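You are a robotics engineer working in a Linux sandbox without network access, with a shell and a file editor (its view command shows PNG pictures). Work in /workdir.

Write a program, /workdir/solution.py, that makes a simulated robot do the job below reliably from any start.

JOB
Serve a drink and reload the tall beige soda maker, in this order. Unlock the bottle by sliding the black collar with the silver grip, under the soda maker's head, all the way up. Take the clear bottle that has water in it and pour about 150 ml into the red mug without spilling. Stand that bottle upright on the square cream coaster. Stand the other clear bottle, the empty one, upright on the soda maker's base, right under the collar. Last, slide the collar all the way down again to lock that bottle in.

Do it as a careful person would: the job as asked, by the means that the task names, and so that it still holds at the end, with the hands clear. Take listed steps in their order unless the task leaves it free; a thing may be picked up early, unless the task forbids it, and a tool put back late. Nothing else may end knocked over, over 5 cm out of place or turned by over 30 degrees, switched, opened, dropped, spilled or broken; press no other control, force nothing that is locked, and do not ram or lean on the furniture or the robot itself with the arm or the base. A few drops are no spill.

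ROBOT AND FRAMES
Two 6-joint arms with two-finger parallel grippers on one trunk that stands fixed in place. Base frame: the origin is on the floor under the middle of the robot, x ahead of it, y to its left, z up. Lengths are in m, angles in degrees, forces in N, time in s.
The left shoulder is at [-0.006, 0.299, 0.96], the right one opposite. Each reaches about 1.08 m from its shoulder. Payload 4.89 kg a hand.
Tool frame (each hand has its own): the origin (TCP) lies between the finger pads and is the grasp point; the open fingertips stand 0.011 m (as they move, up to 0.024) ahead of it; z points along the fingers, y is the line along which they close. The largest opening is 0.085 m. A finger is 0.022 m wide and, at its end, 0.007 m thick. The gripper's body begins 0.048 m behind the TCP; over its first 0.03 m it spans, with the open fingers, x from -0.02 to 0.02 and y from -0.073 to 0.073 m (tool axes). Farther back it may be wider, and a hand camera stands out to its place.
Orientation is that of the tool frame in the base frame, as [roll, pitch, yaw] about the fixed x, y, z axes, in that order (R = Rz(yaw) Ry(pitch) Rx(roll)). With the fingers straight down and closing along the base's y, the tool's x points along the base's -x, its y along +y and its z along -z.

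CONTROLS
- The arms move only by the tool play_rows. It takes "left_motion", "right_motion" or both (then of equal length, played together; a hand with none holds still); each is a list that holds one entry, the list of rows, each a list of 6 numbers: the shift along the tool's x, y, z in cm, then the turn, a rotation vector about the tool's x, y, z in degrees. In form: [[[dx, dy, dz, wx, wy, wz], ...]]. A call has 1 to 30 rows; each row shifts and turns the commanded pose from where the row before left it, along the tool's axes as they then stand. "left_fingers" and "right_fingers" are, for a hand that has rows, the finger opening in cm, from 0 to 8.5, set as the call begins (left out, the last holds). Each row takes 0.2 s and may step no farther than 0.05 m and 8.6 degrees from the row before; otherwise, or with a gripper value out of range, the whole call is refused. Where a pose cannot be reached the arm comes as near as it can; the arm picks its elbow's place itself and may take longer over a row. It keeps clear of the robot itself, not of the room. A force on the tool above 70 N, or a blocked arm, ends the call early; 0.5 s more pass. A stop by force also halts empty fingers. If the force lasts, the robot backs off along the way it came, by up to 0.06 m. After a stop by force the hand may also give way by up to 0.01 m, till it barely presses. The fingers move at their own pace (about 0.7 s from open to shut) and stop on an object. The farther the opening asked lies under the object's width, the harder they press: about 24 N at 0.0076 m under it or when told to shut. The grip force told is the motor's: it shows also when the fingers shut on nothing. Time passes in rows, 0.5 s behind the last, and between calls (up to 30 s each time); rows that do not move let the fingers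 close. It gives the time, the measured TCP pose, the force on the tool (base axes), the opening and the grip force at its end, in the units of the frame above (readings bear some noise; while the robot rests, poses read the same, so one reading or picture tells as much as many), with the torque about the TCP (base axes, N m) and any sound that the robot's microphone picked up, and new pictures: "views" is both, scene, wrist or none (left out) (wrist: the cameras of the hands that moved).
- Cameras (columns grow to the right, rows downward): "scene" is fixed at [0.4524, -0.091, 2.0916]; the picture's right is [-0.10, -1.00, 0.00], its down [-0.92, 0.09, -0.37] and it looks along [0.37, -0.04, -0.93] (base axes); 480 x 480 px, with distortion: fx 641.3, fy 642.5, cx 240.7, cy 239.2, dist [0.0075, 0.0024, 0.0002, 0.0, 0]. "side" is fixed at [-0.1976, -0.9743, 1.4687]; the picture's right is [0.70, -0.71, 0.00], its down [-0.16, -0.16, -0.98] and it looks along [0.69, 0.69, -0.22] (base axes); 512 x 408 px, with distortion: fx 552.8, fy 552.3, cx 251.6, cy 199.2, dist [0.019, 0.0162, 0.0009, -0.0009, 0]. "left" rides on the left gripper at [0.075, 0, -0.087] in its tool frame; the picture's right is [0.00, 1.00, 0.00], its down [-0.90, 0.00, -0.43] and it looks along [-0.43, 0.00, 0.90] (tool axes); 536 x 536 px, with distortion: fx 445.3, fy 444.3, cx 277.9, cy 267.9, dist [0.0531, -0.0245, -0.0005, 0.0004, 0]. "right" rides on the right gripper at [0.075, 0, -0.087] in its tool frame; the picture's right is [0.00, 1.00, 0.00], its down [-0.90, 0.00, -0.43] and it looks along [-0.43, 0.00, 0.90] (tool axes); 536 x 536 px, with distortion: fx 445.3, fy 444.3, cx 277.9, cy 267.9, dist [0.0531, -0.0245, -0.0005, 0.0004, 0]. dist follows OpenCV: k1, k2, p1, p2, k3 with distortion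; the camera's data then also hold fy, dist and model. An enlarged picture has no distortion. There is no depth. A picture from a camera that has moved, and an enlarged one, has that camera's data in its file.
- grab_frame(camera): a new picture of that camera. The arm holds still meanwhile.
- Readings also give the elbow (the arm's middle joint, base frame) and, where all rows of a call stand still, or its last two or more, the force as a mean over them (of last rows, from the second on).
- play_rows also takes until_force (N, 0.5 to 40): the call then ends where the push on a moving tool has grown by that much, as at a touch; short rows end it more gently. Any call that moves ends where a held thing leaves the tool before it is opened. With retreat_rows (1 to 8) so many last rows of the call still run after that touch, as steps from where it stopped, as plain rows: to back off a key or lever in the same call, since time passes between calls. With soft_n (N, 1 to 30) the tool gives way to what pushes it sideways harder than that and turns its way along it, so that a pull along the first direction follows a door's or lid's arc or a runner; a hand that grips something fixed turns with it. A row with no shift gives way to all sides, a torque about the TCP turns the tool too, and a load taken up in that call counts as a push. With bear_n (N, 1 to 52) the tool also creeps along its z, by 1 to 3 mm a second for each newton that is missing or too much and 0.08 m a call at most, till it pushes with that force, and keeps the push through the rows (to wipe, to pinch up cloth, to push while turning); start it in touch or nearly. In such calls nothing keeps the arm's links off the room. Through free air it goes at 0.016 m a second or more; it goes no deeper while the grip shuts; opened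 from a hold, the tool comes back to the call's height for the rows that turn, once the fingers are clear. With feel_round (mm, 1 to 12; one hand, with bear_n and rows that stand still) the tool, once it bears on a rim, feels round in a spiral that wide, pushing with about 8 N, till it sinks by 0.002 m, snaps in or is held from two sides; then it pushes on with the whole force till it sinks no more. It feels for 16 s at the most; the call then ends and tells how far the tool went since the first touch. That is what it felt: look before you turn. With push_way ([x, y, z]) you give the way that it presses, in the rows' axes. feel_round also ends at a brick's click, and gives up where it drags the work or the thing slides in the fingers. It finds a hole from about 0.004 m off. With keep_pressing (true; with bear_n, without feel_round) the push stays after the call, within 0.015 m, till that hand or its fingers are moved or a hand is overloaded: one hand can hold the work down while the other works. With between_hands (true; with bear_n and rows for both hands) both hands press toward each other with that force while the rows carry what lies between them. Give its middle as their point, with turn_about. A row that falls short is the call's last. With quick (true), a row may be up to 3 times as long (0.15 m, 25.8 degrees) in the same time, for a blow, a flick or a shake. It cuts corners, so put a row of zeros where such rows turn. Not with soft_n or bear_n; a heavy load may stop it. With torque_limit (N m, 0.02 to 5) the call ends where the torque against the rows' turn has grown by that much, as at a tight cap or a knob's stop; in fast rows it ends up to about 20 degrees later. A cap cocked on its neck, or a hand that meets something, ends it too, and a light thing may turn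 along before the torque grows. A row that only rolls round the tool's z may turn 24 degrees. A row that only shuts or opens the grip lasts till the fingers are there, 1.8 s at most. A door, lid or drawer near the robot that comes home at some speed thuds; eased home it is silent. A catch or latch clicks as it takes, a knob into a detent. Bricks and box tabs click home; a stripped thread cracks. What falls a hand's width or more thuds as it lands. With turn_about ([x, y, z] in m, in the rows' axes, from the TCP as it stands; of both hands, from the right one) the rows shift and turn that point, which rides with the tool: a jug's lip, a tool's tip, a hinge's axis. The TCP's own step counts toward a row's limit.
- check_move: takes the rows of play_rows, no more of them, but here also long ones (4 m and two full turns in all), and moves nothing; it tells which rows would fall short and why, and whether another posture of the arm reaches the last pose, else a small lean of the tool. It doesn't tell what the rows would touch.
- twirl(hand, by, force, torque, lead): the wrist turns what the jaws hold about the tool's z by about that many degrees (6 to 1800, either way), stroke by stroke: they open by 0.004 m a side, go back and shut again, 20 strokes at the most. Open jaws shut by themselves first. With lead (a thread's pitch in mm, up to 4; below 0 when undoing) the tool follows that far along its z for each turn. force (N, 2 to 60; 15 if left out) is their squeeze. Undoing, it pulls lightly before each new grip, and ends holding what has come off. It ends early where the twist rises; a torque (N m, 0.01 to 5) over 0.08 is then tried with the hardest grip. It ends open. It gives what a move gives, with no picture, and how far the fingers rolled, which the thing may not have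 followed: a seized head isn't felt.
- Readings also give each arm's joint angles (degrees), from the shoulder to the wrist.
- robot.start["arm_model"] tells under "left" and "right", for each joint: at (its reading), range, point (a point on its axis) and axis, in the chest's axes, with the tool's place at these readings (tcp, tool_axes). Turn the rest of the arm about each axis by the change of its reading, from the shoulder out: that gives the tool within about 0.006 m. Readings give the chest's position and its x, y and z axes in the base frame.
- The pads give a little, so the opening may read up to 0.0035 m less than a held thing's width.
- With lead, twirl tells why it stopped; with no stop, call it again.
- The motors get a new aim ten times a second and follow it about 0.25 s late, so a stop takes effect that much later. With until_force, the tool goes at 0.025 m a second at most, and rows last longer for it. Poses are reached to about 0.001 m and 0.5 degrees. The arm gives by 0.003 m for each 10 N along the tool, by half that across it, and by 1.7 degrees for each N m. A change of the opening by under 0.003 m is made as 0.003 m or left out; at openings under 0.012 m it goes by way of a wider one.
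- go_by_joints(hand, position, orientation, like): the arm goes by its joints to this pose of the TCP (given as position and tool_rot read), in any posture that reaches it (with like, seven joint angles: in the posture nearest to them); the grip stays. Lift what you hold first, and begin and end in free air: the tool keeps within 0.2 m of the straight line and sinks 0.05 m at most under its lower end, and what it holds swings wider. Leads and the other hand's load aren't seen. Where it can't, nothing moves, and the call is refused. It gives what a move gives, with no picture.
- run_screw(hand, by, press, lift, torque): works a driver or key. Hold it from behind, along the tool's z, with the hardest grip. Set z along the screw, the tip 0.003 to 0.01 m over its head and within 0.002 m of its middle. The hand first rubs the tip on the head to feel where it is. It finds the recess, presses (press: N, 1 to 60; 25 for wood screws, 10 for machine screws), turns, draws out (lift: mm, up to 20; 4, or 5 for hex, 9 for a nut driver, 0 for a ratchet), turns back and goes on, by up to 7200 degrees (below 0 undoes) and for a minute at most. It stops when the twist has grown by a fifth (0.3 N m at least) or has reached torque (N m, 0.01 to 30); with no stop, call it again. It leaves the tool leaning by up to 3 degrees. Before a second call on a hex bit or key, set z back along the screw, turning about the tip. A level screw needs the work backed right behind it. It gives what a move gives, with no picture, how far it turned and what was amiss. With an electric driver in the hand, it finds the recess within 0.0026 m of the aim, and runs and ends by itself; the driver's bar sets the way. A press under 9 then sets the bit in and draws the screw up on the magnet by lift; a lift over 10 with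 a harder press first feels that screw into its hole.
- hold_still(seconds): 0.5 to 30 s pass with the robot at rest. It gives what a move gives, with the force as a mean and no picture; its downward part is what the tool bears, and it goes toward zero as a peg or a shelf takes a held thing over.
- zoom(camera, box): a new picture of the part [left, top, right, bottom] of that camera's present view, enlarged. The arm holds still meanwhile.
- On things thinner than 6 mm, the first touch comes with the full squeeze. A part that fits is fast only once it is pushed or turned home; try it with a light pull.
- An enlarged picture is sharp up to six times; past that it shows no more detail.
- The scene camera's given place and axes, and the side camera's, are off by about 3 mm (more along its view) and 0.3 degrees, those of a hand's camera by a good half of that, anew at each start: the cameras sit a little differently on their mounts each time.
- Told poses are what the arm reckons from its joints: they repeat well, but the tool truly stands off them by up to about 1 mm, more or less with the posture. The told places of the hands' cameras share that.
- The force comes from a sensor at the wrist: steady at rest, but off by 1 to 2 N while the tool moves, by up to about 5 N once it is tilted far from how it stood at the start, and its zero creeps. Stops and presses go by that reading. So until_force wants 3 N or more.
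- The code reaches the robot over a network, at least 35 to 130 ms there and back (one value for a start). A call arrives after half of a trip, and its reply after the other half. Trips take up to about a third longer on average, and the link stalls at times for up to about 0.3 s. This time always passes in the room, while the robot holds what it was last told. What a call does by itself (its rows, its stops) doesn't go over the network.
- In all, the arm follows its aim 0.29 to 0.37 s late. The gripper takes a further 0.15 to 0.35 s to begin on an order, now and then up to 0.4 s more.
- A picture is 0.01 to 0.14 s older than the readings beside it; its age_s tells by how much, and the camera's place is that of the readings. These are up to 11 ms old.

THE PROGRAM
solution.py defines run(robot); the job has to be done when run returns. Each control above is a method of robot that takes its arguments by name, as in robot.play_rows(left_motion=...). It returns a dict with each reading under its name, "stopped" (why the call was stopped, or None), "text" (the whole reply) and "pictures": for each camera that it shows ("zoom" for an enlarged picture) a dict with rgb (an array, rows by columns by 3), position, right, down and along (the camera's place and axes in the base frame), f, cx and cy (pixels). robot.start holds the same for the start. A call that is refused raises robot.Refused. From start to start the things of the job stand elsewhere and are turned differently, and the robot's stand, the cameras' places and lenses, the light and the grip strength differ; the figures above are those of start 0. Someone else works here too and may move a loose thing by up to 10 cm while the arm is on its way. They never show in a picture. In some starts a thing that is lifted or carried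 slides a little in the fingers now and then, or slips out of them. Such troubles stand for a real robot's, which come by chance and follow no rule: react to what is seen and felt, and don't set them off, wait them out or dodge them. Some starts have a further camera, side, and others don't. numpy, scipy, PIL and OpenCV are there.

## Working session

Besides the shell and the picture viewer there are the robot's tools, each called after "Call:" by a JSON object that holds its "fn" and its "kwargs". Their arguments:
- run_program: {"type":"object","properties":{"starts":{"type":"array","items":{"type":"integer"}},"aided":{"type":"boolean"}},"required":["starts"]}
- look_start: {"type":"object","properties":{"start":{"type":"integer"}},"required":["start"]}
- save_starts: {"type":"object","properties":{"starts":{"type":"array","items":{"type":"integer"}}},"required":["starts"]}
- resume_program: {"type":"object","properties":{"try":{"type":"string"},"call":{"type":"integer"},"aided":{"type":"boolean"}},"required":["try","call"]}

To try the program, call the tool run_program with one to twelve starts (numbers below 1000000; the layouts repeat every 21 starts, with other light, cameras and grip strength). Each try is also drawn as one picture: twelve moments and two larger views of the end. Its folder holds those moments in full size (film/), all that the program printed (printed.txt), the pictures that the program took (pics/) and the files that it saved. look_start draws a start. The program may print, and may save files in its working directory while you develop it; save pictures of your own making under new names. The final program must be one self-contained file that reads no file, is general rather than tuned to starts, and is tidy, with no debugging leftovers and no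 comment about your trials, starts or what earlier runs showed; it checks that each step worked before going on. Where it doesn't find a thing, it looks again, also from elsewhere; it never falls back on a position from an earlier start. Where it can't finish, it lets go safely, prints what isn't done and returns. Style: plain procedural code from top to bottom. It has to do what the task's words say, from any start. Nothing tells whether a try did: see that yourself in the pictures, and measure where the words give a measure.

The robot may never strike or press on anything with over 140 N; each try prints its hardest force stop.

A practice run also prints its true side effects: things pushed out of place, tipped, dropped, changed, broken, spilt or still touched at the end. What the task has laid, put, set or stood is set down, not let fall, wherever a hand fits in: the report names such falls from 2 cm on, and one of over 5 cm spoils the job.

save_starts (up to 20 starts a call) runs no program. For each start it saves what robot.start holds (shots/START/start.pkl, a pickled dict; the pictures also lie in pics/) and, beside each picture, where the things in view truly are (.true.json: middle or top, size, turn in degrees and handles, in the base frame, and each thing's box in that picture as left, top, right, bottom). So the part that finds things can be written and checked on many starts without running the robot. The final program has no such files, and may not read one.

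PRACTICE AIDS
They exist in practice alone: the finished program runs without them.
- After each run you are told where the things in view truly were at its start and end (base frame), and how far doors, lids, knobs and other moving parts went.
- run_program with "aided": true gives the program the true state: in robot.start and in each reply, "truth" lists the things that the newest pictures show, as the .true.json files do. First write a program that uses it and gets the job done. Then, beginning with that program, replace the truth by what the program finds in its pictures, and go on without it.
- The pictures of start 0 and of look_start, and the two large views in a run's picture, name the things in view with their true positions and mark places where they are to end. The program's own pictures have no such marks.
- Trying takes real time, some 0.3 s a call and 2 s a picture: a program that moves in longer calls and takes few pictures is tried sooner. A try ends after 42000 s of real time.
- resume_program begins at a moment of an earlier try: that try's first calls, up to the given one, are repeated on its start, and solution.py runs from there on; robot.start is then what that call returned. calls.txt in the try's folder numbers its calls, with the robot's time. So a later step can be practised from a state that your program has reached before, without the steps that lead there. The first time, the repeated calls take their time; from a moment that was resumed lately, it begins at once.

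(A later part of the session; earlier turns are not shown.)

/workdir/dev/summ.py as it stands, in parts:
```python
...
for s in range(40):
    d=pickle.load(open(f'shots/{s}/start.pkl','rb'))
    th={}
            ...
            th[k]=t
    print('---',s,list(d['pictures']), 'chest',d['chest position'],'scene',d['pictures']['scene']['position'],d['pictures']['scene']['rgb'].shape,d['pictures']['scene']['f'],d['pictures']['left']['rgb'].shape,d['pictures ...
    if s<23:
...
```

```bash
cd /workdir; cat > dev/mont.py <<'E'
import pickle,sys,cv2,numpy as np
cam=sys.argv[1]; a,b=int(sys.argv[2]),int(sys.argv[3])
ims=[]
for s in range(a,b):
    d=pickle.load(open(f'shots/{s}/start.pkl','rb'))
    if cam in d['pictures']:
        im=d['pictures'][cam]['rgb'][:,:,::-1].copy()
    else: im=np.zeros((480,480,3),np.uint8)
    sc=480/max(im.shape[:2]); im=cv2.resize(im,None,fx=sc,fy=sc,interpolation=cv2.INTER_AREA)
    o=np.zeros((480,480,3),np.uint8); o[:im.shape[0],:im.shape[1]]=im[:480,:480]
    cv2.putText(o,str(s),(5,25),0,0.9,(0,255,255),2); ims.append(o)
while len(ims)%4: ims.append(np.zeros_like(ims[0]))
cv2.imwrite(sys.argv[4],np.vstack([np.hstack(ims[i:i+4]) for i in range(0,len(ims),4)]))
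E
python3 dev/mont.py scene 0 12 dev/m1.png; python3 dev/mont.py scene 12 24 dev/m2.png;  python3 dev/mont.py side 0 12 dev/m3.png
```

```text
(no output)
```

View /workdir/dev/m1.png

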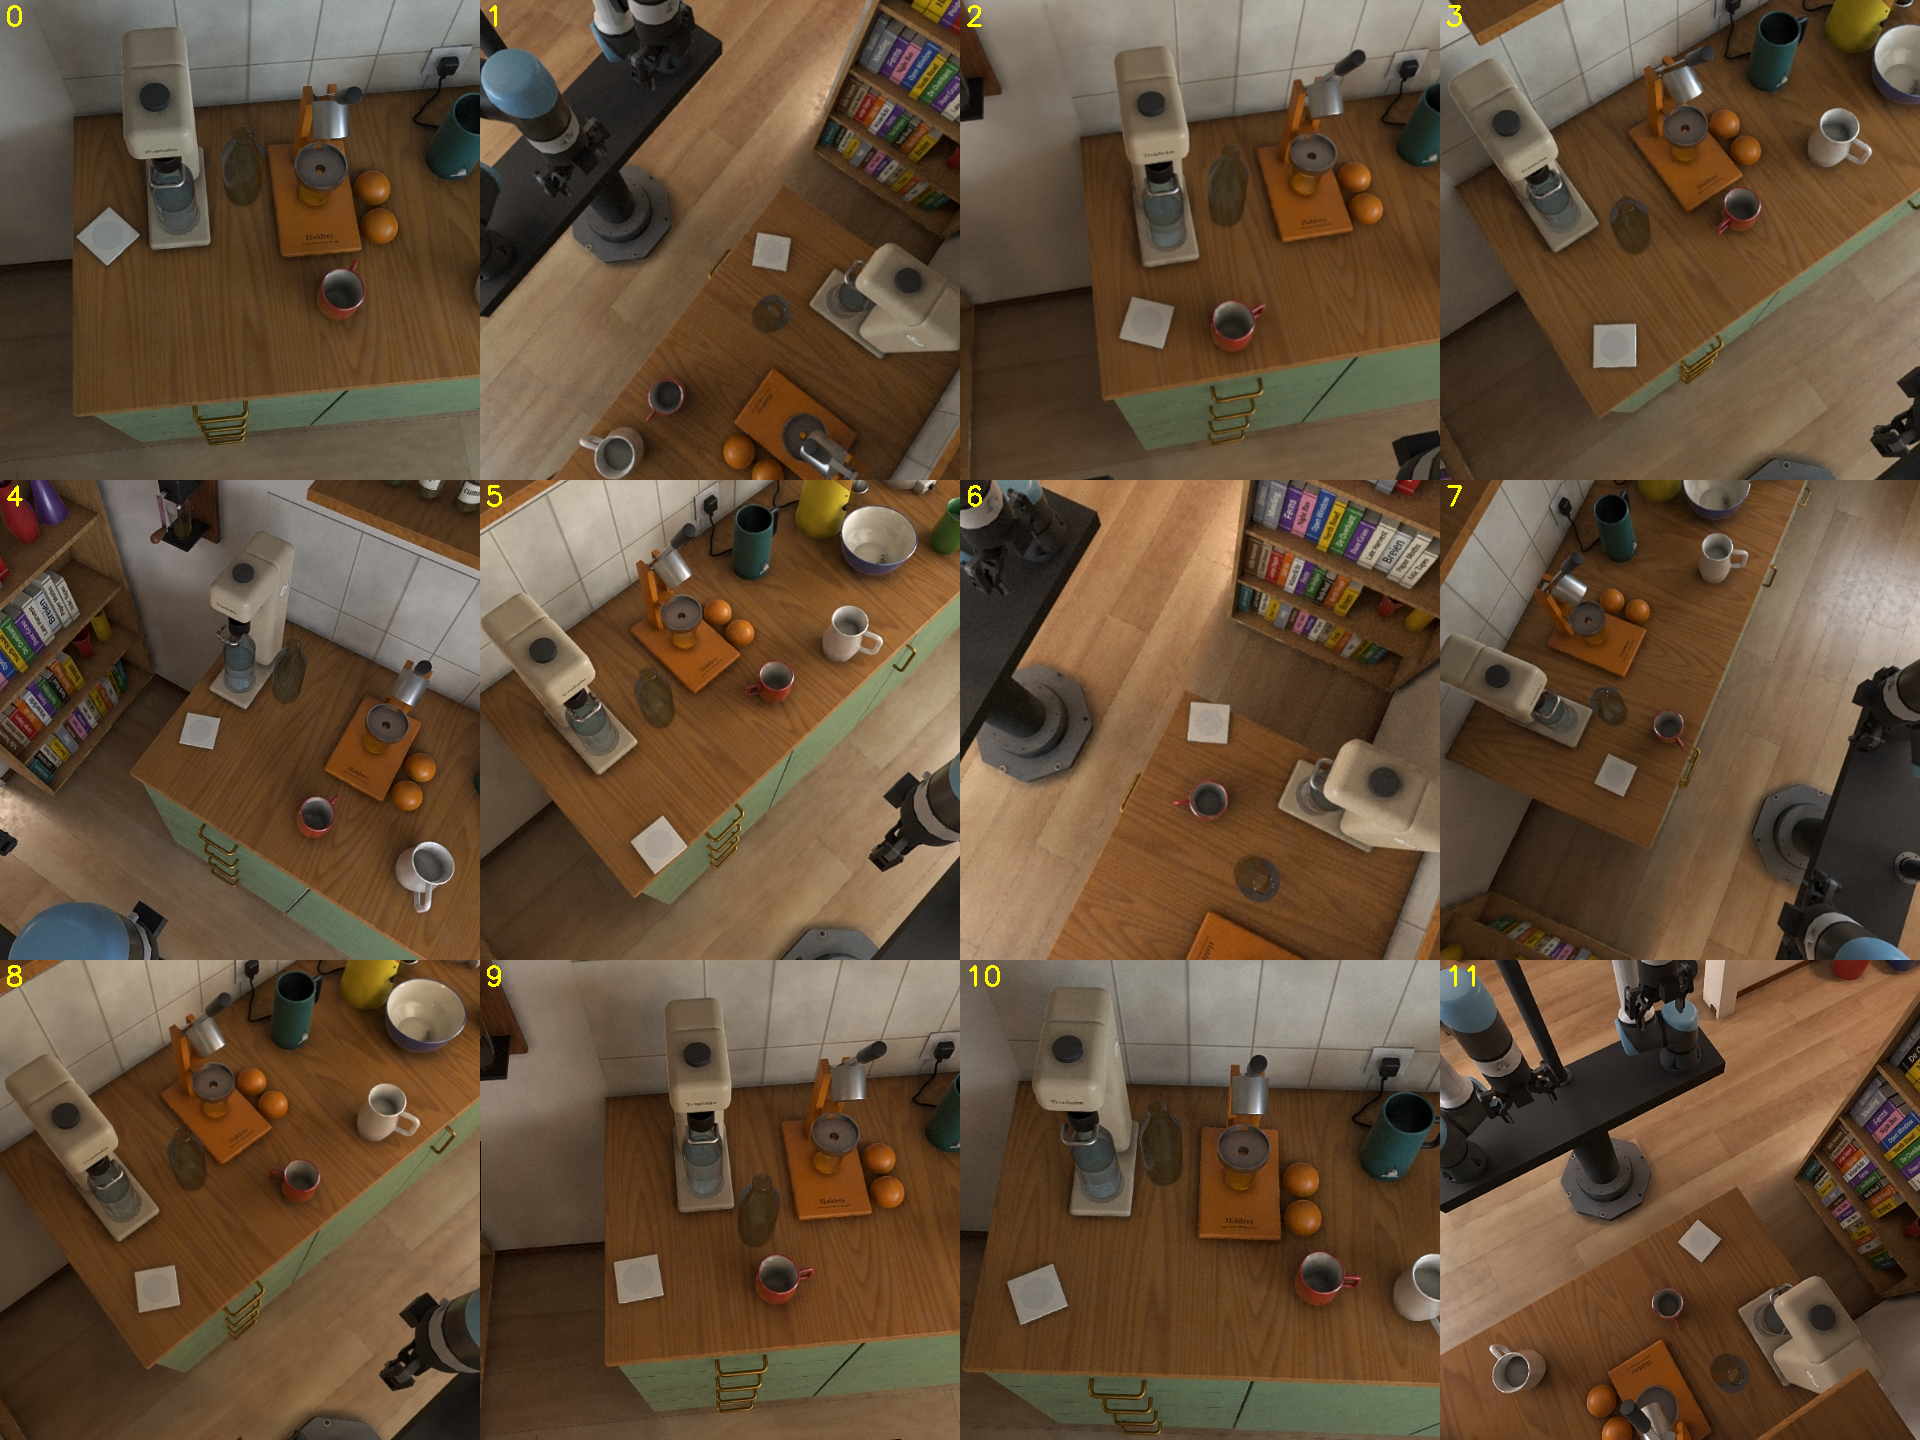

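View /workdir/dev/m2.png

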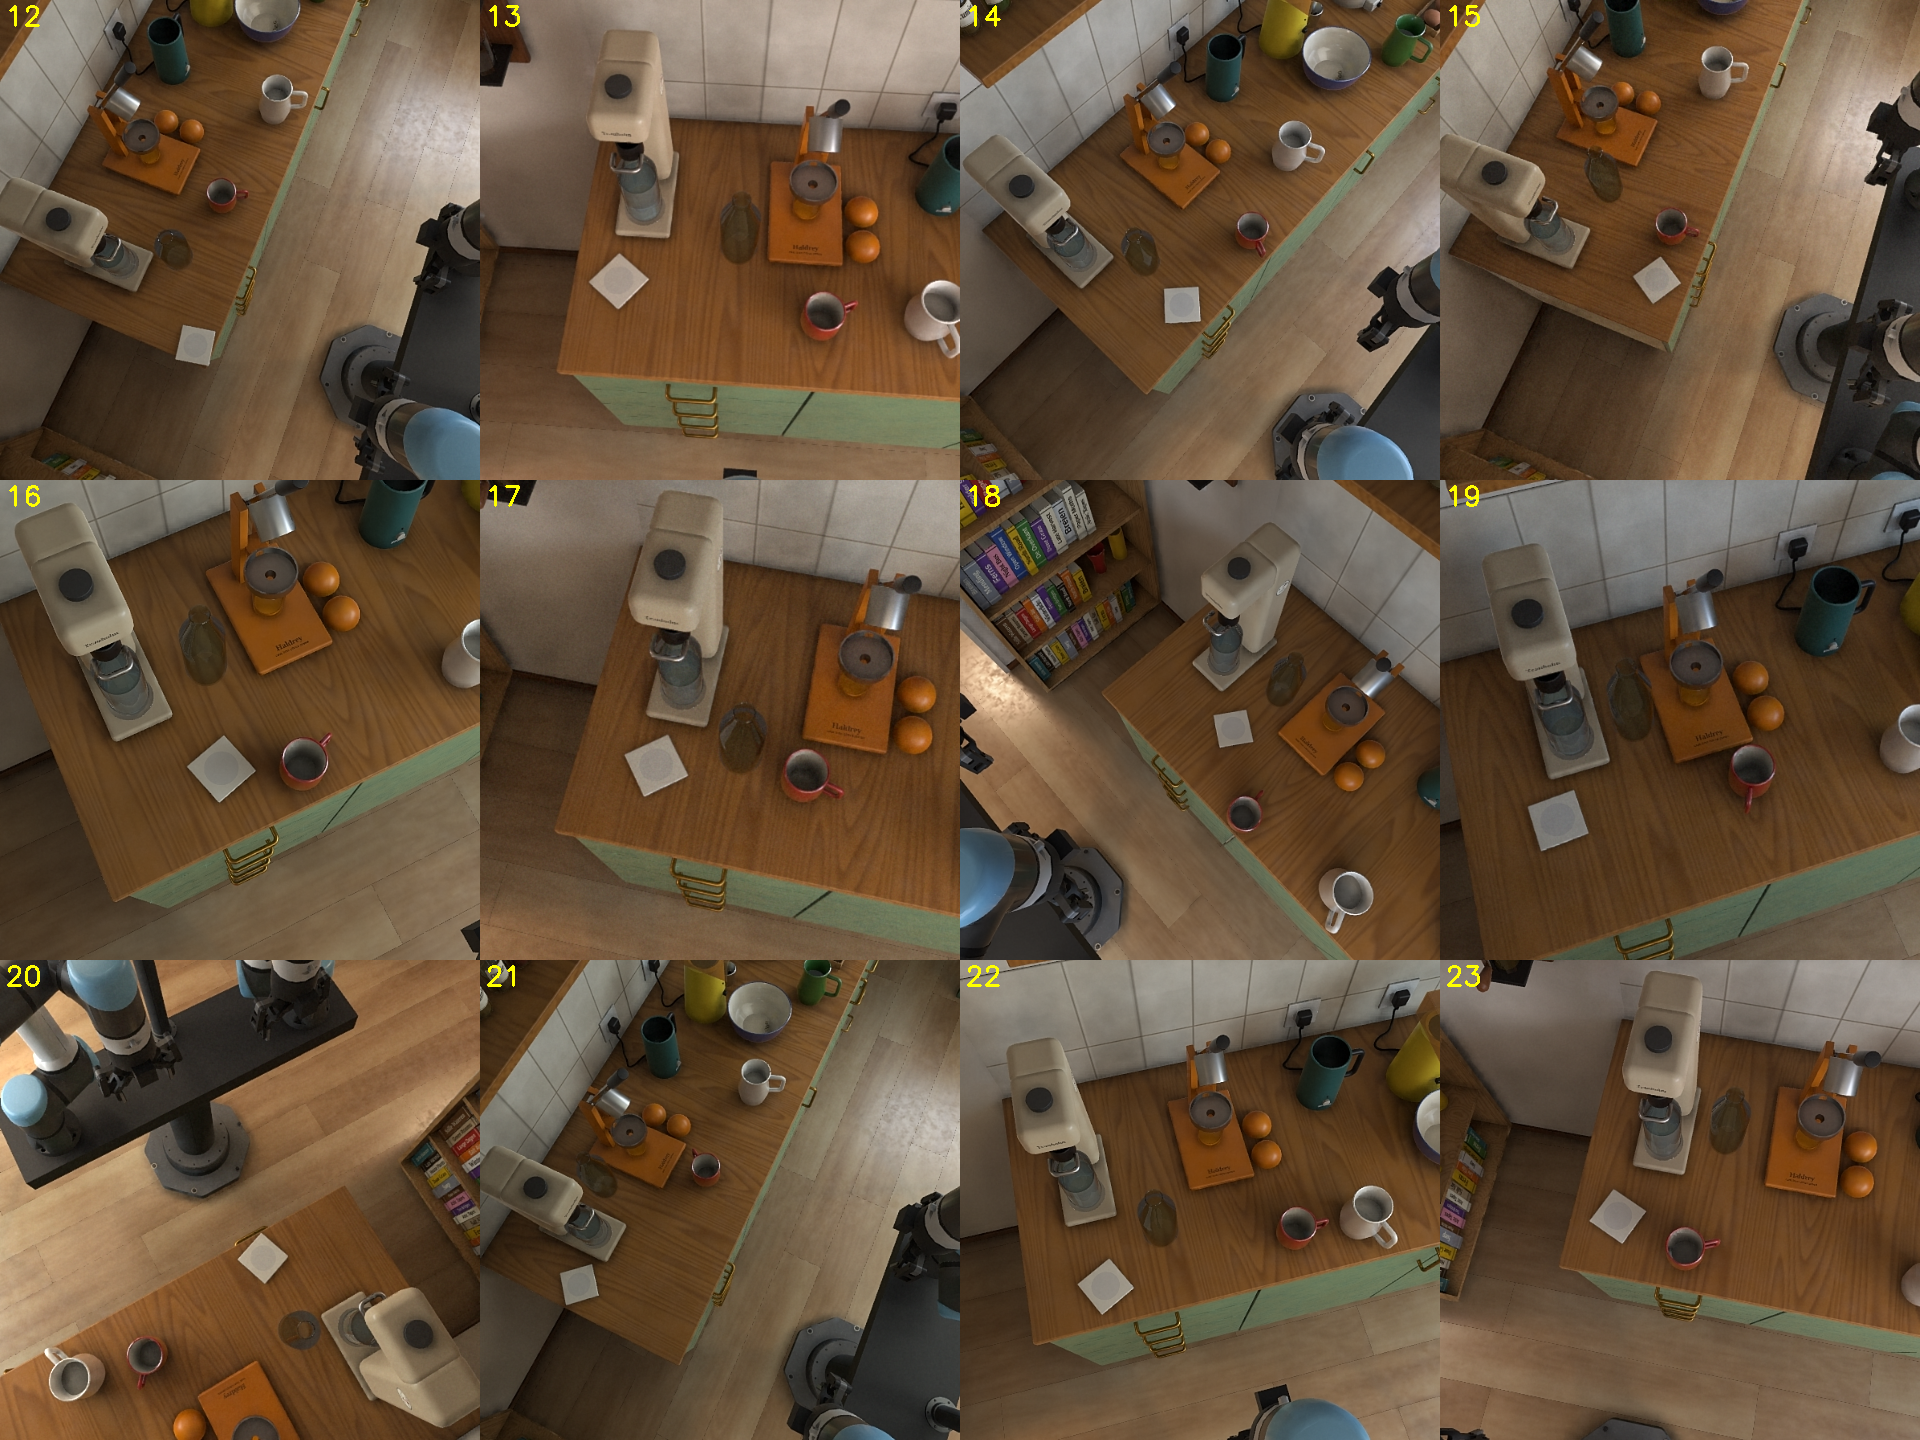

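View /workdir/dev/m3.png

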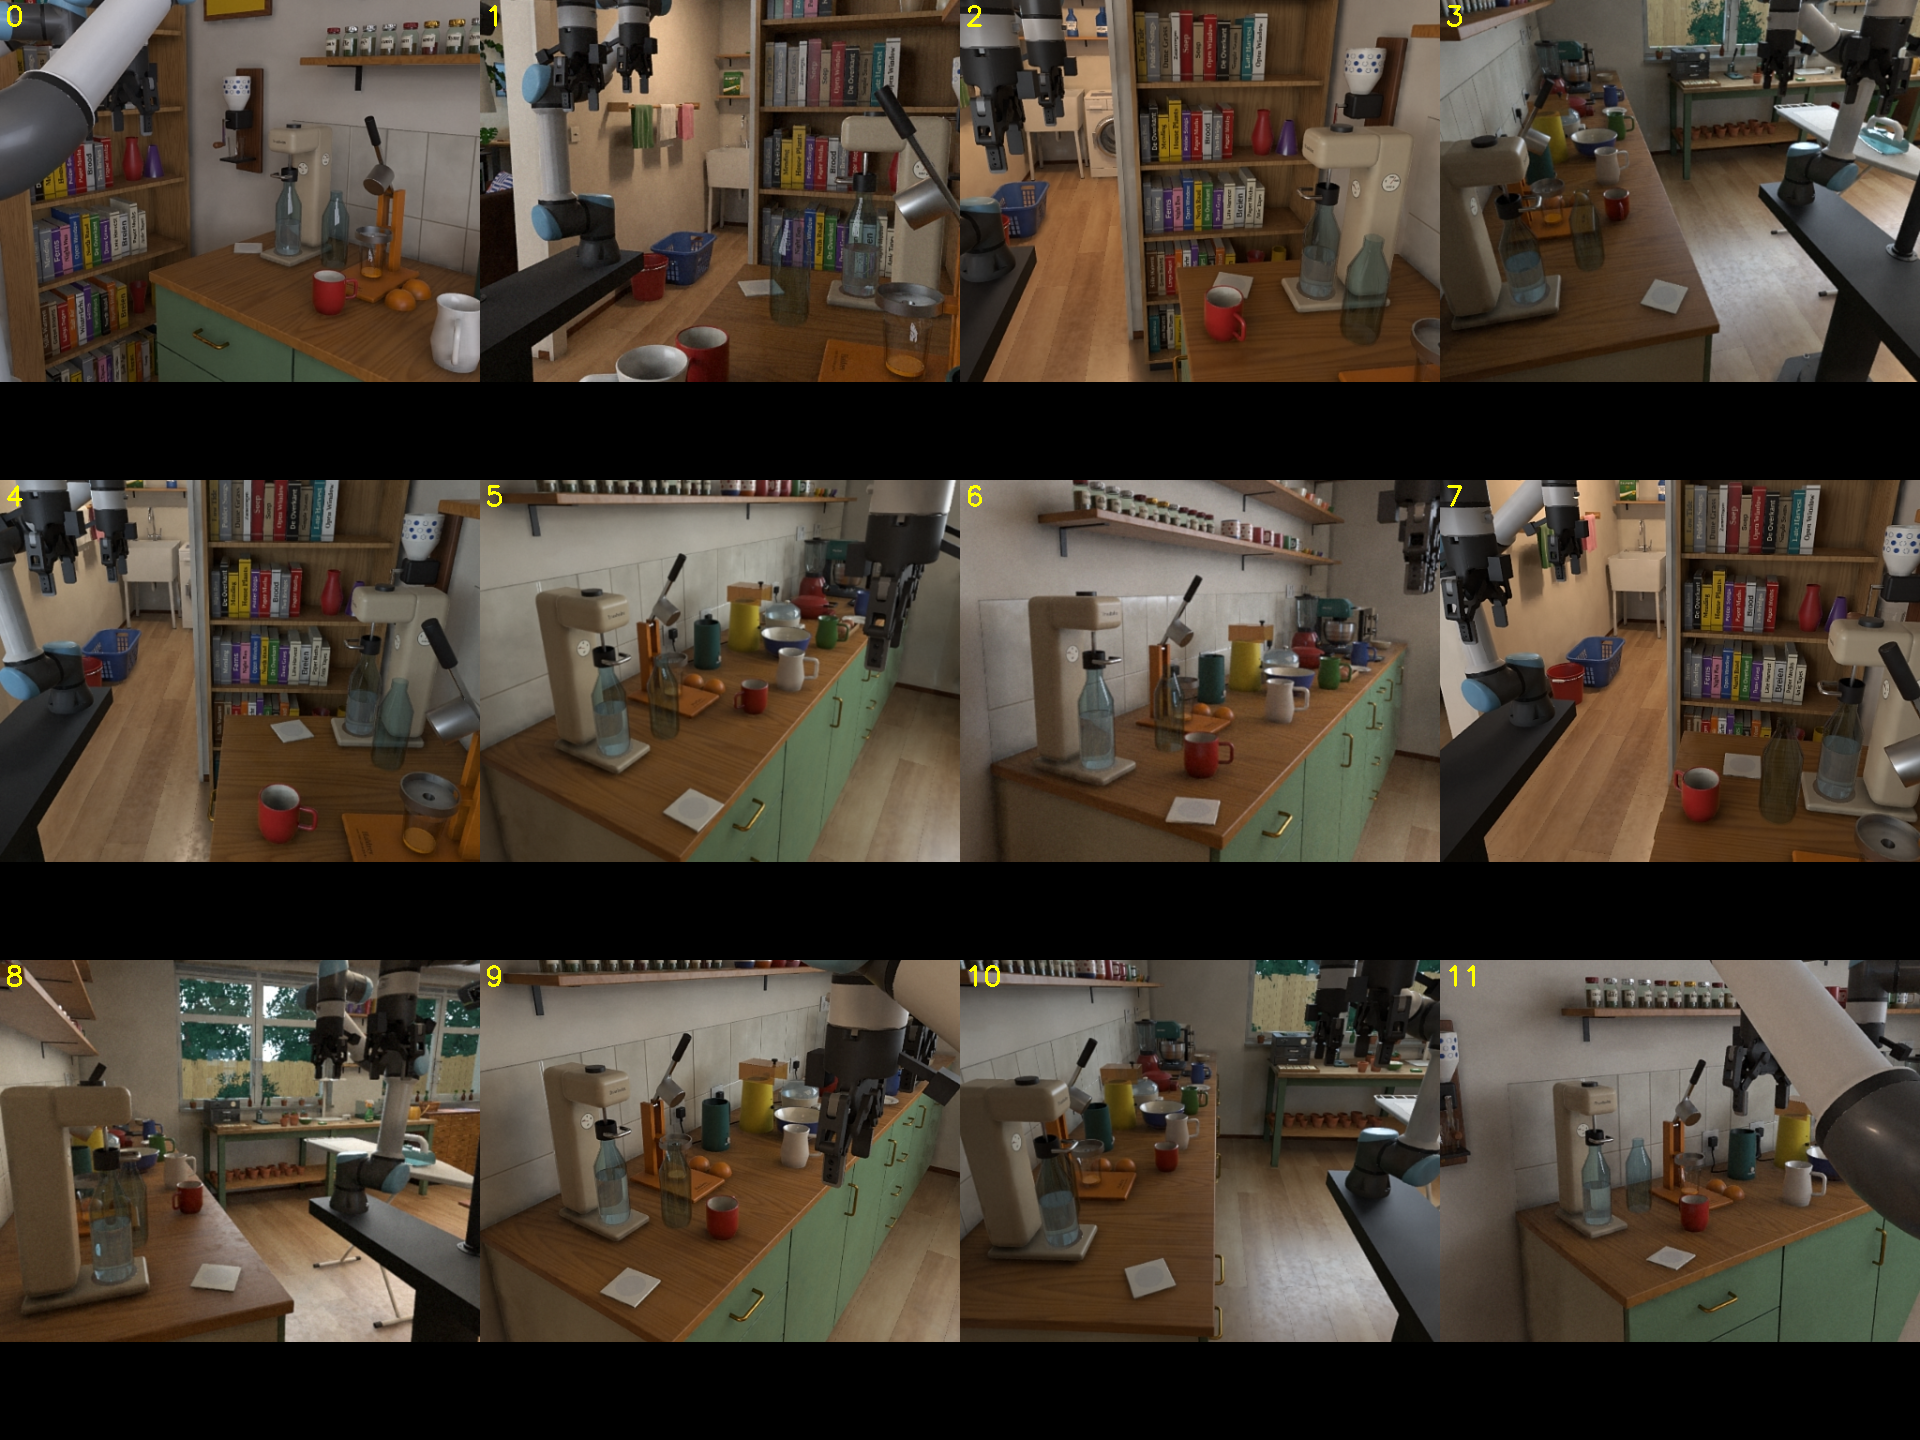

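```bash
cd /workdir; cat > dev/kin.py <<'E'
import numpy as np
from scipy.spatial.transform import Rotation as Rot
UP=np.array([0,0,1.0])
def rot(axis,deg): return Rot.from_rotvec(np.asarray(axis,float)*np.radians(deg)).as_matrix()
def tool_axes(yaw,pitch=0,roll=0):
    """fingers point along heading yaw, pitched down by pitch, camera on top, rolled about z"""
    R0=np.array([[0,0,1],[0,-1,0],[1,0,0]],float)
    return rot(UP,yaw)@rot([0,1,0],pitch)@R0@rot(UP,roll)
def fk_model(m,chest,q):
    R=np.eye(3);t=np.zeros(3);pts=[]
    for i in range(7):
        p=np.array(m['point'][i]);a=np.array(m['axis'][i])
        pts.append(R@p+t+chest)
        if not a.any(): continue
        Ri=rot(a/np.linalg.norm(a),q[i]-m['at'][i])
        t=t+R@(p-Ri@p);R=R@Ri
    return R@np.array(m['tcp'])+t+chest,R@np.array(m['tool_axes']).T,np.array(pts)
L1,L2,OFF,D5,D6=0.425,0.392,0.134,0.1,0.242
def ik(hand,p,R,flip=True,base=None):
    s=1 if hand=='right' else -1
    M=np.diag([1,s,1.0])
    p=M@p;z=M@R[:,2];x=M@R[:,0]
    b=np.array([0.06,-0.42,0.96])
    w=p-D6*z-b
    r=np.hypot(w[0],w[1])
    if r<OFF+0.02: return None
    q1=np.arctan2(w[1],w[0])-np.arcsin(OFF/r)
    u=np.array([np.cos(q1),np.sin(q1),0]);n=np.array([-u[1],u[0],0])
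    d=np.cross(z,n);sn=np.linalg.norm(d)
    if sn<1e-6: return None
    d/=sn
    if flip: d=-d
    q5=np.arctan2(-sn if flip else sn,z@n)
    w1=w-D5*d
    a,h=w1@u,w1[2];D=np.hypot(a,h)
    c=(D*D-L1*L1-L2*L2)/(2*L1*L2)
    if abs(c)>1: return None
    q3=np.arccos(c);q2=np.arctan2(a,h)-np.arctan2(L2*np.sin(q3),L1+L2*c)
    q4=q2+q3-np.arctan2(-d[2],d@u)
    q4=(q4+np.radians(70))%(2*np.pi)-np.radians(70)
    q6=np.arctan2(np.cross(-d,x)@z,-d@x)
    return np.degrees([q1,q2,0,q3,q4,q5,q6])
if __name__=='__main__':
    import pickle
    d=pickle.load(open('shots/0/start.pkl','rb'))
    for h in('left','right'):
        m=d['arm_model'][h]
        p,R,_=fk_model(m,np.array([0,0,.96]),m['at'])
        print(ik(h,p,R,False),m['at'])
        for flip in (True,False):
          for P,R in [([0.9,0.05,1.0],tool_axes(0)),([0.8,0.05,1.1],tool_axes(-20,20,40))]:
            q=ik(h,np.array(P),R,flip)
            if q is None: print(None);continue
            p2,R2,_=fk_model(m,np.array([0,0,.96]),q)
            print(h,flip,q.round(1),(p2-P).round(4),np.abs(R2-R).max().round(3))
E
python3 dev/kin.py
```

```text
[28.53634267 -2.31039365  0.         65.24274365 63.08644006 89.99248437
 28.50197029] [28.54, -2.31, 0.0, 65.24, 63.08, 89.99, 28.51]
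left True [  20.8   49.4    0.    60.9   20.4 -110.8    0. ] [ 0.0002 -0.      0.0001] 0.0
left True [ 16.2  33.    0.   62.9 -14.2 -86.4 -41.3] [ 0.0001 -0.      0.    ] 0.0
left False [ 20.8  64.4   0.   64.  218.4 110.8 180. ] [0.0001 0.0001 0.    ] 0.0
left False [ 16.2  33.2   0.   92.1 195.3  86.4 138.7] [0.0001 0.     0.    ] 0.0
[23.95330282 -4.76906524  0.         60.94371044 56.15137453 89.99593148
 23.95903223] [23.95, -4.77, 0.0, 60.93, 56.15, 90.0, 23.96]
right True [  28.    59.1    0.    42.4   11.5 -118.     0. ] [ 0.0001 -0.0001 -0.0001] 0.0
None
right False [ 28.   72.4   0.   46.4 208.8 118.  180. ] [ 0.0001 -0.     -0.    ] 0.0
right False [  36.    49.9    0.    60.2  167.1  141.2 -113.1] [ 0.0001 -0.     -0.0001] 0.0
```

```bash
cd /workdir; sed '/^if __name__/,$d' dev/kin.py > solution.py; cat >> solution.py <<'E'
import pickle
def rpy(R): return list(Rot.from_matrix(R).as_euler('xyz',degrees=True))
def proj(c,P):
    d=np.array(P)-c['position']; z=d@c['along']
    return c['cx']+c['f']*(d@c['right'])/z, c['cy']+c['f']*(d@c['down'])/z
def run(robot):
    log=[]
    T=robot.start['truth']; print(T)
    seat=np.array([0.985,0.097,0.921])
    c=robot.start['pictures']['side']
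    for z,h in((1.17,45),(1.03,60)):
        u,v=proj(c,[seat[0],seat[1],z])
        r=robot.zoom(camera='side',box=[int(u-h),int(v-h),int(u+h),int(v+h)]); log.append(r)
    print(r['text'])
    for p,R in [([0.5,0.2,1.3],tool_axes(-10,10)),([0.75,0.097,1.25],tool_axes(0,0)),([0.8,0.097,1.14],tool_axes(0,-10)),([0.8,0.28,1.10],tool_axes(-45,-10))]:
        p=np.array(p)
        q=ik('left',p,R); print(q)
        r=robot.go_by_joints(hand='left',position=list(p),orientation=rpy(R),like=list(q)); print(r['text'])
        r=robot.grab_frame(camera='left'); log.append(r)
        u,v=proj(r['pictures']['left'],[seat[0]-0.02,seat[1],1.16])
        h=90; u=np.clip(u,h,535-h); v=np.clip(v,h,535-h)
        r=robot.zoom(camera='left',box=[int(u-h),int(v-h),int(u+h),int(v+h)]); log.append(r)
    for i in range(5):
        print(robot.hold_still(seconds=2)['text'])
    pickle.dump(log,open('log.pkl','wb'))
E
```

```text
(no output)
```

Call:
{"fn": "run_program", "kwargs": {"starts": [6], "aided": true}}

```text
start 6: the program ran to its end; ended at 25 s after 19 calls; force stops 0; side effects: none; picture: runs/003_start6/film.png
truly, at the start (base frame, m): bottle collar middle [0.968, 0.097, 1.159], slid to 0.046 (shut 0.0, open 0.046); soda bottle middle [0.985, 0.097, 1.031], turned 0.0 degrees; mug middle [0.764, -0.028, 0.942], turned -150.0 degrees; transfer coaster middle [0.703, 0.142, 0.902], turned 111.0 degrees; soda bottle middle [0.93, -0.114, 1.011], turned 86.0 degrees; soda maker seat top [0.985, 0.097, 0.921], turned -90.0 degrees
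truly, at the end (base frame, m): bottle collar middle [0.968, 0.097, 1.159], slid to 0.046 (shut 0.0, open 0.046); soda bottle middle [0.985, 0.097, 1.031], turned 0.0 degrees; mug middle [0.764, -0.028, 0.942], turned -150.0 degrees; transfer coaster middle [0.703, 0.142, 0.902], turned 111.0 degrees; soda bottle middle [0.93, -0.114, 1.011], turned 86.0 degrees; soda maker seat top [0.985, 0.097, 0.921], turned -90.0 degrees; soda maker middle [1.03, 0.097, 1.1], turned -90.0 degrees; soda maker gas key middle [1.0, 0.097, 1.304], slid to -0.0 (shut 0.0, open 0.008)
truly, parts that move: bottle collar slides from 0 (shut) to 46 (open) mm: 46 at the start, 46 to 46 on the way, 46 at the end; soda maker gas key slides from 0 (shut) to 8 (open) mm: -0 at the start, -0 to -0 on the way, -0 at the end; coffee mill crank turns from 0 (shut) to 360 (open) degrees: -0 at the start, -0 to -0 on the way, -0 at the end; baking counter first fourth drawer slides from 0 (shut) to 432 (open) mm: 0 at the start, 0 to 0 on the way, 0 at the end
ight_joint angles: [24.1, -7.5, 0.0, 69.9, 62.4, 90.0, 24.2]
right_elbow: [0.007, -0.4361, 1.381]
chest position: [0.0, -0.0001, 0.9601]
chest axes: [[1.0, 0.0, 0.0], [0.0, 1.0, 0.0], [0.0, 0.0, 1.0]]
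t: 19.9
left_position: [0.8, 0.2797, 1.1003]
left_tool_rot: [0.0, -79.9, 134.8]
left_contact_force: [-0.5, 0.2, 0.1]
left_mean force: [-0.31, 0.14, 0.3]
left_moment: [0.05, 0.04, -0.04]
left_grip_width: 0.0851
left_grip_force: 0.1
left_joint angles: [-16.4, 25.2, 0.0, 94.4, 50.0, -30.0, 17.9]
left_elbow: [0.235, 0.464, 1.345]
right_position: [0.3631, -0.1372, 1.3208]
right_tool_rot: [180.0, 0.0, -180.0]
right_contact_force: [-0.2, 0.2, 0.3]
right_mean force: [-0.05, 0.11, 0.13]
right_moment: [-0.02, -0.04, -0.01]
right_grip_width: 0.0851
right_grip_force: 0.1
right_joint angles: [24.1, -7.5, 0.0, 69.9, 62.4, 90.0, 24.2]
right_elbow: [0.007, -0.4361, 1.381]
chest position: [0.0, -0.0001, 0.9601]
chest axes: [[1.0, 0.0, 0.0], [0.0, 1.0, 0.0], [0.0, 0.0, 1.0]]
t: 22.5
left_position: [0.8, 0.2797, 1.1003]
left_tool_rot: [0.0, -79.9, 134.8]
left_contact_force: [0.1, -0.2, 0.2]
left_mean force: [-0.32, 0.09, 0.28]
left_moment: [0.06, 0.03, -0.05]
left_grip_width: 0.0851
left_grip_force: 0.0
left_joint angles: [-16.4, 25.2, 0.0, 94.4, 50.0, -30.0, 17.9]
left_elbow: [0.235, 0.464, 1.345]
right_position: [0.3631, -0.1372, 1.3208]
right_tool_rot: [180.0, 0.0, -180.0]
right_contact_force: [-0.3, 0.1, 0.3]
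right_mean force: [-0.06, 0.09, 0.11]
right_moment: [-0.01, -0.04, -0.01]
right_grip_width: 0.0851
right_grip_force: 0.1
right_joint angles: [24.1, -7.5, 0.0, 69.9, 62.4, 90.0, 24.2]
right_elbow: [0.007, -0.4361, 1.381]
chest position: [0.0, -0.0001, 0.9601]
chest axes: [[1.0, 0.0, 0.0], [0.0, 1.0, 0.0], [0.0, 0.0, 1.0]]
t: 25.2
left_position: [0.8, 0.2797, 1.1003]
left_tool_rot: [0.0, -79.9, 134.8]
left_contact_force: [-0.4, 0.1, 0.0]
left_mean force: [-0.33, 0.07, 0.25]
left_moment: [0.04, 0.03, -0.04]
left_grip_width: 0.0851
left_grip_force: 0.1
left_joint angles: [-16.4, 25.2, 0.0, 94.4, 50.0, -30.0, 17.9]
left_elbow: [0.235, 0.464, 1.345]
right_position: [0.3631, -0.1372, 1.3208]
right_tool_rot: [180.0, 0.0, -180.0]
right_contact_force: [0.0, 0.0, 0.2]
right_mean force: [-0.06, 0.1, 0.11]
right_moment: [0.01, 0.0, 0.0]
right_grip_width: 0.0851
right_grip_force: 0.1
right_joint angles: [24.1, -7.5, 0.0, 69.9, 62.4, 90.0, 24.2]
right_elbow: [0.007, -0.4361, 1.381]
chest position: [0.0, -0.0001, 0.9601]
chest axes: [[1.0, 0.0, 0.0], [0.0, 1.0, 0.0], [0.0, 0.0, 1.0]]
```

```bash
cd /workdir; ls runs/003_start6 runs/003_start6/*/; cat runs/003_start6/calls.txt; grep -E "left_(mean|joint|position|contact)" runs/003_start6/printed.txt; head -c 600 runs/003_start6/printed.txt; cat > dev/grid.py <<'E'
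import sys,cv2,numpy as np
out=sys.argv[1];n=int(sys.argv[2]);S=int(sys.argv[3]);ims=[]
for f in sys.argv[4:]:
    im=cv2.imread(f);sc=S/max(im.shape[:2]); im=cv2.resize(im,None,fx=sc,fy=sc,interpolation=cv2.INTER_AREA if sc<1 else cv2.INTER_CUBIC)
    o=np.zeros((S,S,3),np.uint8); o[:im.shape[0],:im.shape[1]]=im[:S,:S]
    cv2.putText(o,f.split('/')[-1][:-4],(5,18),0,0.5,(0,255,255),1); ims.append(o)
while len(ims)%n: ims.append(np.zeros_like(ims[0]))
cv2.imwrite(out,np.vstack([np.hstack(ims[i:i+n]) for i in range(0,len(ims),n)]))
E
python3 dev/grid.py dev/g.png 4 500 $(ls runs/003_start6/pics/*.png | grep -v /000_)
```

```text
runs/003_start6:
calls.txt
film
film.png
log.pkl
pics
printed.txt
solution.py

runs/003_start6/film/:
00_0s.png
01_0s.png
02_5s.png
03_5s.png
04_12s.png
05_12s.png
06_17s.png
07_17s.png
08_23s.png
09_23s.png
10_25s.png
11_25s.png

runs/003_start6/pics/:
000_left.json
000_left.png
000_right.json
000_right.png
000_scene.json
000_scene.png
000_side.json
000_side.png
001_zoom.json
001_zoom.png
002_zoom.json
002_zoom.png
004_left.json
004_left.png
005_zoom.json
005_zoom.png
008_left.json
008_left.png
009_zoom.json
009_zoom.png
011_left.json
011_left.png
012_zoom.json
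012_zoom.png
015_left.json
015_left.png
016_zoom.json
016_zoom.png
1 0.1 s zoom
2 0.3 s zoom
3 4.8 s go_by_joints
4 5.0 s grab_frame
5 5.1 s zoom
6 6.9 s go_by_joints
7 7.0 s grab_frame
8 7.2 s zoom
9 8.8 s go_by_joints
10 8.9 s grab_frame
11 9.1 s zoom
12 11.7 s go_by_joints
13 11.8 s grab_frame
14 12.0 s zoom
15 14.6 s hold_still
16 17.3 s hold_still
17 19.9 s hold_still
18 22.5 s hold_still
19 25.2 s hold_still
left_position: [0.5004, 0.2002, 1.2997]
left_contact_force: [1.1, 0.5, 0.0]
left_joint angles: [11.4, -17.8, 0.0, 96.6, -21.3, -91.2, 0.3]
left_position: [0.7503, 0.0973, 1.2501]
left_contact_force: [0.7, 0.5, 0.0]
left_joint angles: [21.7, 19.8, 0.0, 71.7, 1.5, -111.7, -0.2]
left_position: [0.7999, 0.0969, 1.1403]
left_contact_force: [0.9, 0.3, -0.4]
left_joint angles: [19.8, 27.6, 0.0, 83.2, 31.1, -109.5, -3.6]
left_position: [0.7998, 0.2797, 1.1002]
left_contact_force: [-0.7, -0.1, 0.1]
left_joint angles: [-16.4, 25.1, 0.0, 94.4, 50.0, -30.1, 17.9]
left_position: [0.8, 0.2797, 1.1003]
left_contact_force: [-0.4, 0.2, 0.5]
left_mean force: [-0.31, 0.13, 0.31]
left_joint angles: [-16.4, 25.2, 0.0, 94.4, 50.0, -30.0, 17.9]
left_position: [0.8, 0.2797, 1.1003]
left_contact_force: [-0.1, 0.1, 0.3]
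left_mean force: [-0.32, 0.13, 0.3]
left_joint angles: [-16.4, 25.2, 0.0, 94.4, 50.0, -30.0, 17.9]
left_position: [0.8, 0.2797, 1.1003]
left_contact_force: [-0.5, 0.2, 0.1]
left_mean force: [-0.31, 0.14, 0.3]
left_joint angles: [-16.4, 25.2, 0.0, 94.4, 50.0, -30.0, 17.9]
left_position: [0.8, 0.2797, 1.1003]
left_contact_force: [0.1, -0.2, 0.2]
left_mean force: [-0.32, 0.09, 0.28]
left_joint angles: [-16.4, 25.2, 0.0, 94.4, 50.0, -30.0, 17.9]
left_position: [0.8, 0.2797, 1.1003]
left_contact_force: [-0.4, 0.1, 0.0]
left_mean force: [-0.33, 0.07, 0.25]
left_joint angles: [-16.4, 25.2, 0.0, 94.4, 50.0, -30.0, 17.9]
[{'name': 'bottle collar', 'centre': [0.968, 0.097, 1.159], 'handles': [[0.927, 0.097, 1.164]], 'moves': 'slides', 'axis': [0.0, 0.0, -1.0], 'now': 0.046, 'shut_open': [0.0, 0.046]}, {'name': 'soda bottle', 'centre': [0.985, 0.097, 1.031], 'size': [0.08, 0.076, 0.223], 'yaw': 0.0, 'tilt': 0, 'foot_top_z': [0.92, 1.143]}, {'name': 'mug', 'centre': [0.764, -0.028, 0.942], 'size': [0.116, 0.076, 0.085], 'yaw': -150.0, 'tilt': 0, 'foot_top_z': [0.9, 0.985]}, {'name': 'transfer coaster', 'centre': [0.703, 0.142, 0.902], 'size': [0.09, 0.09, 0.005], 'yaw': 111.0, 'tilt': 0, 'foot_top_z': [0.9, 0.905
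```

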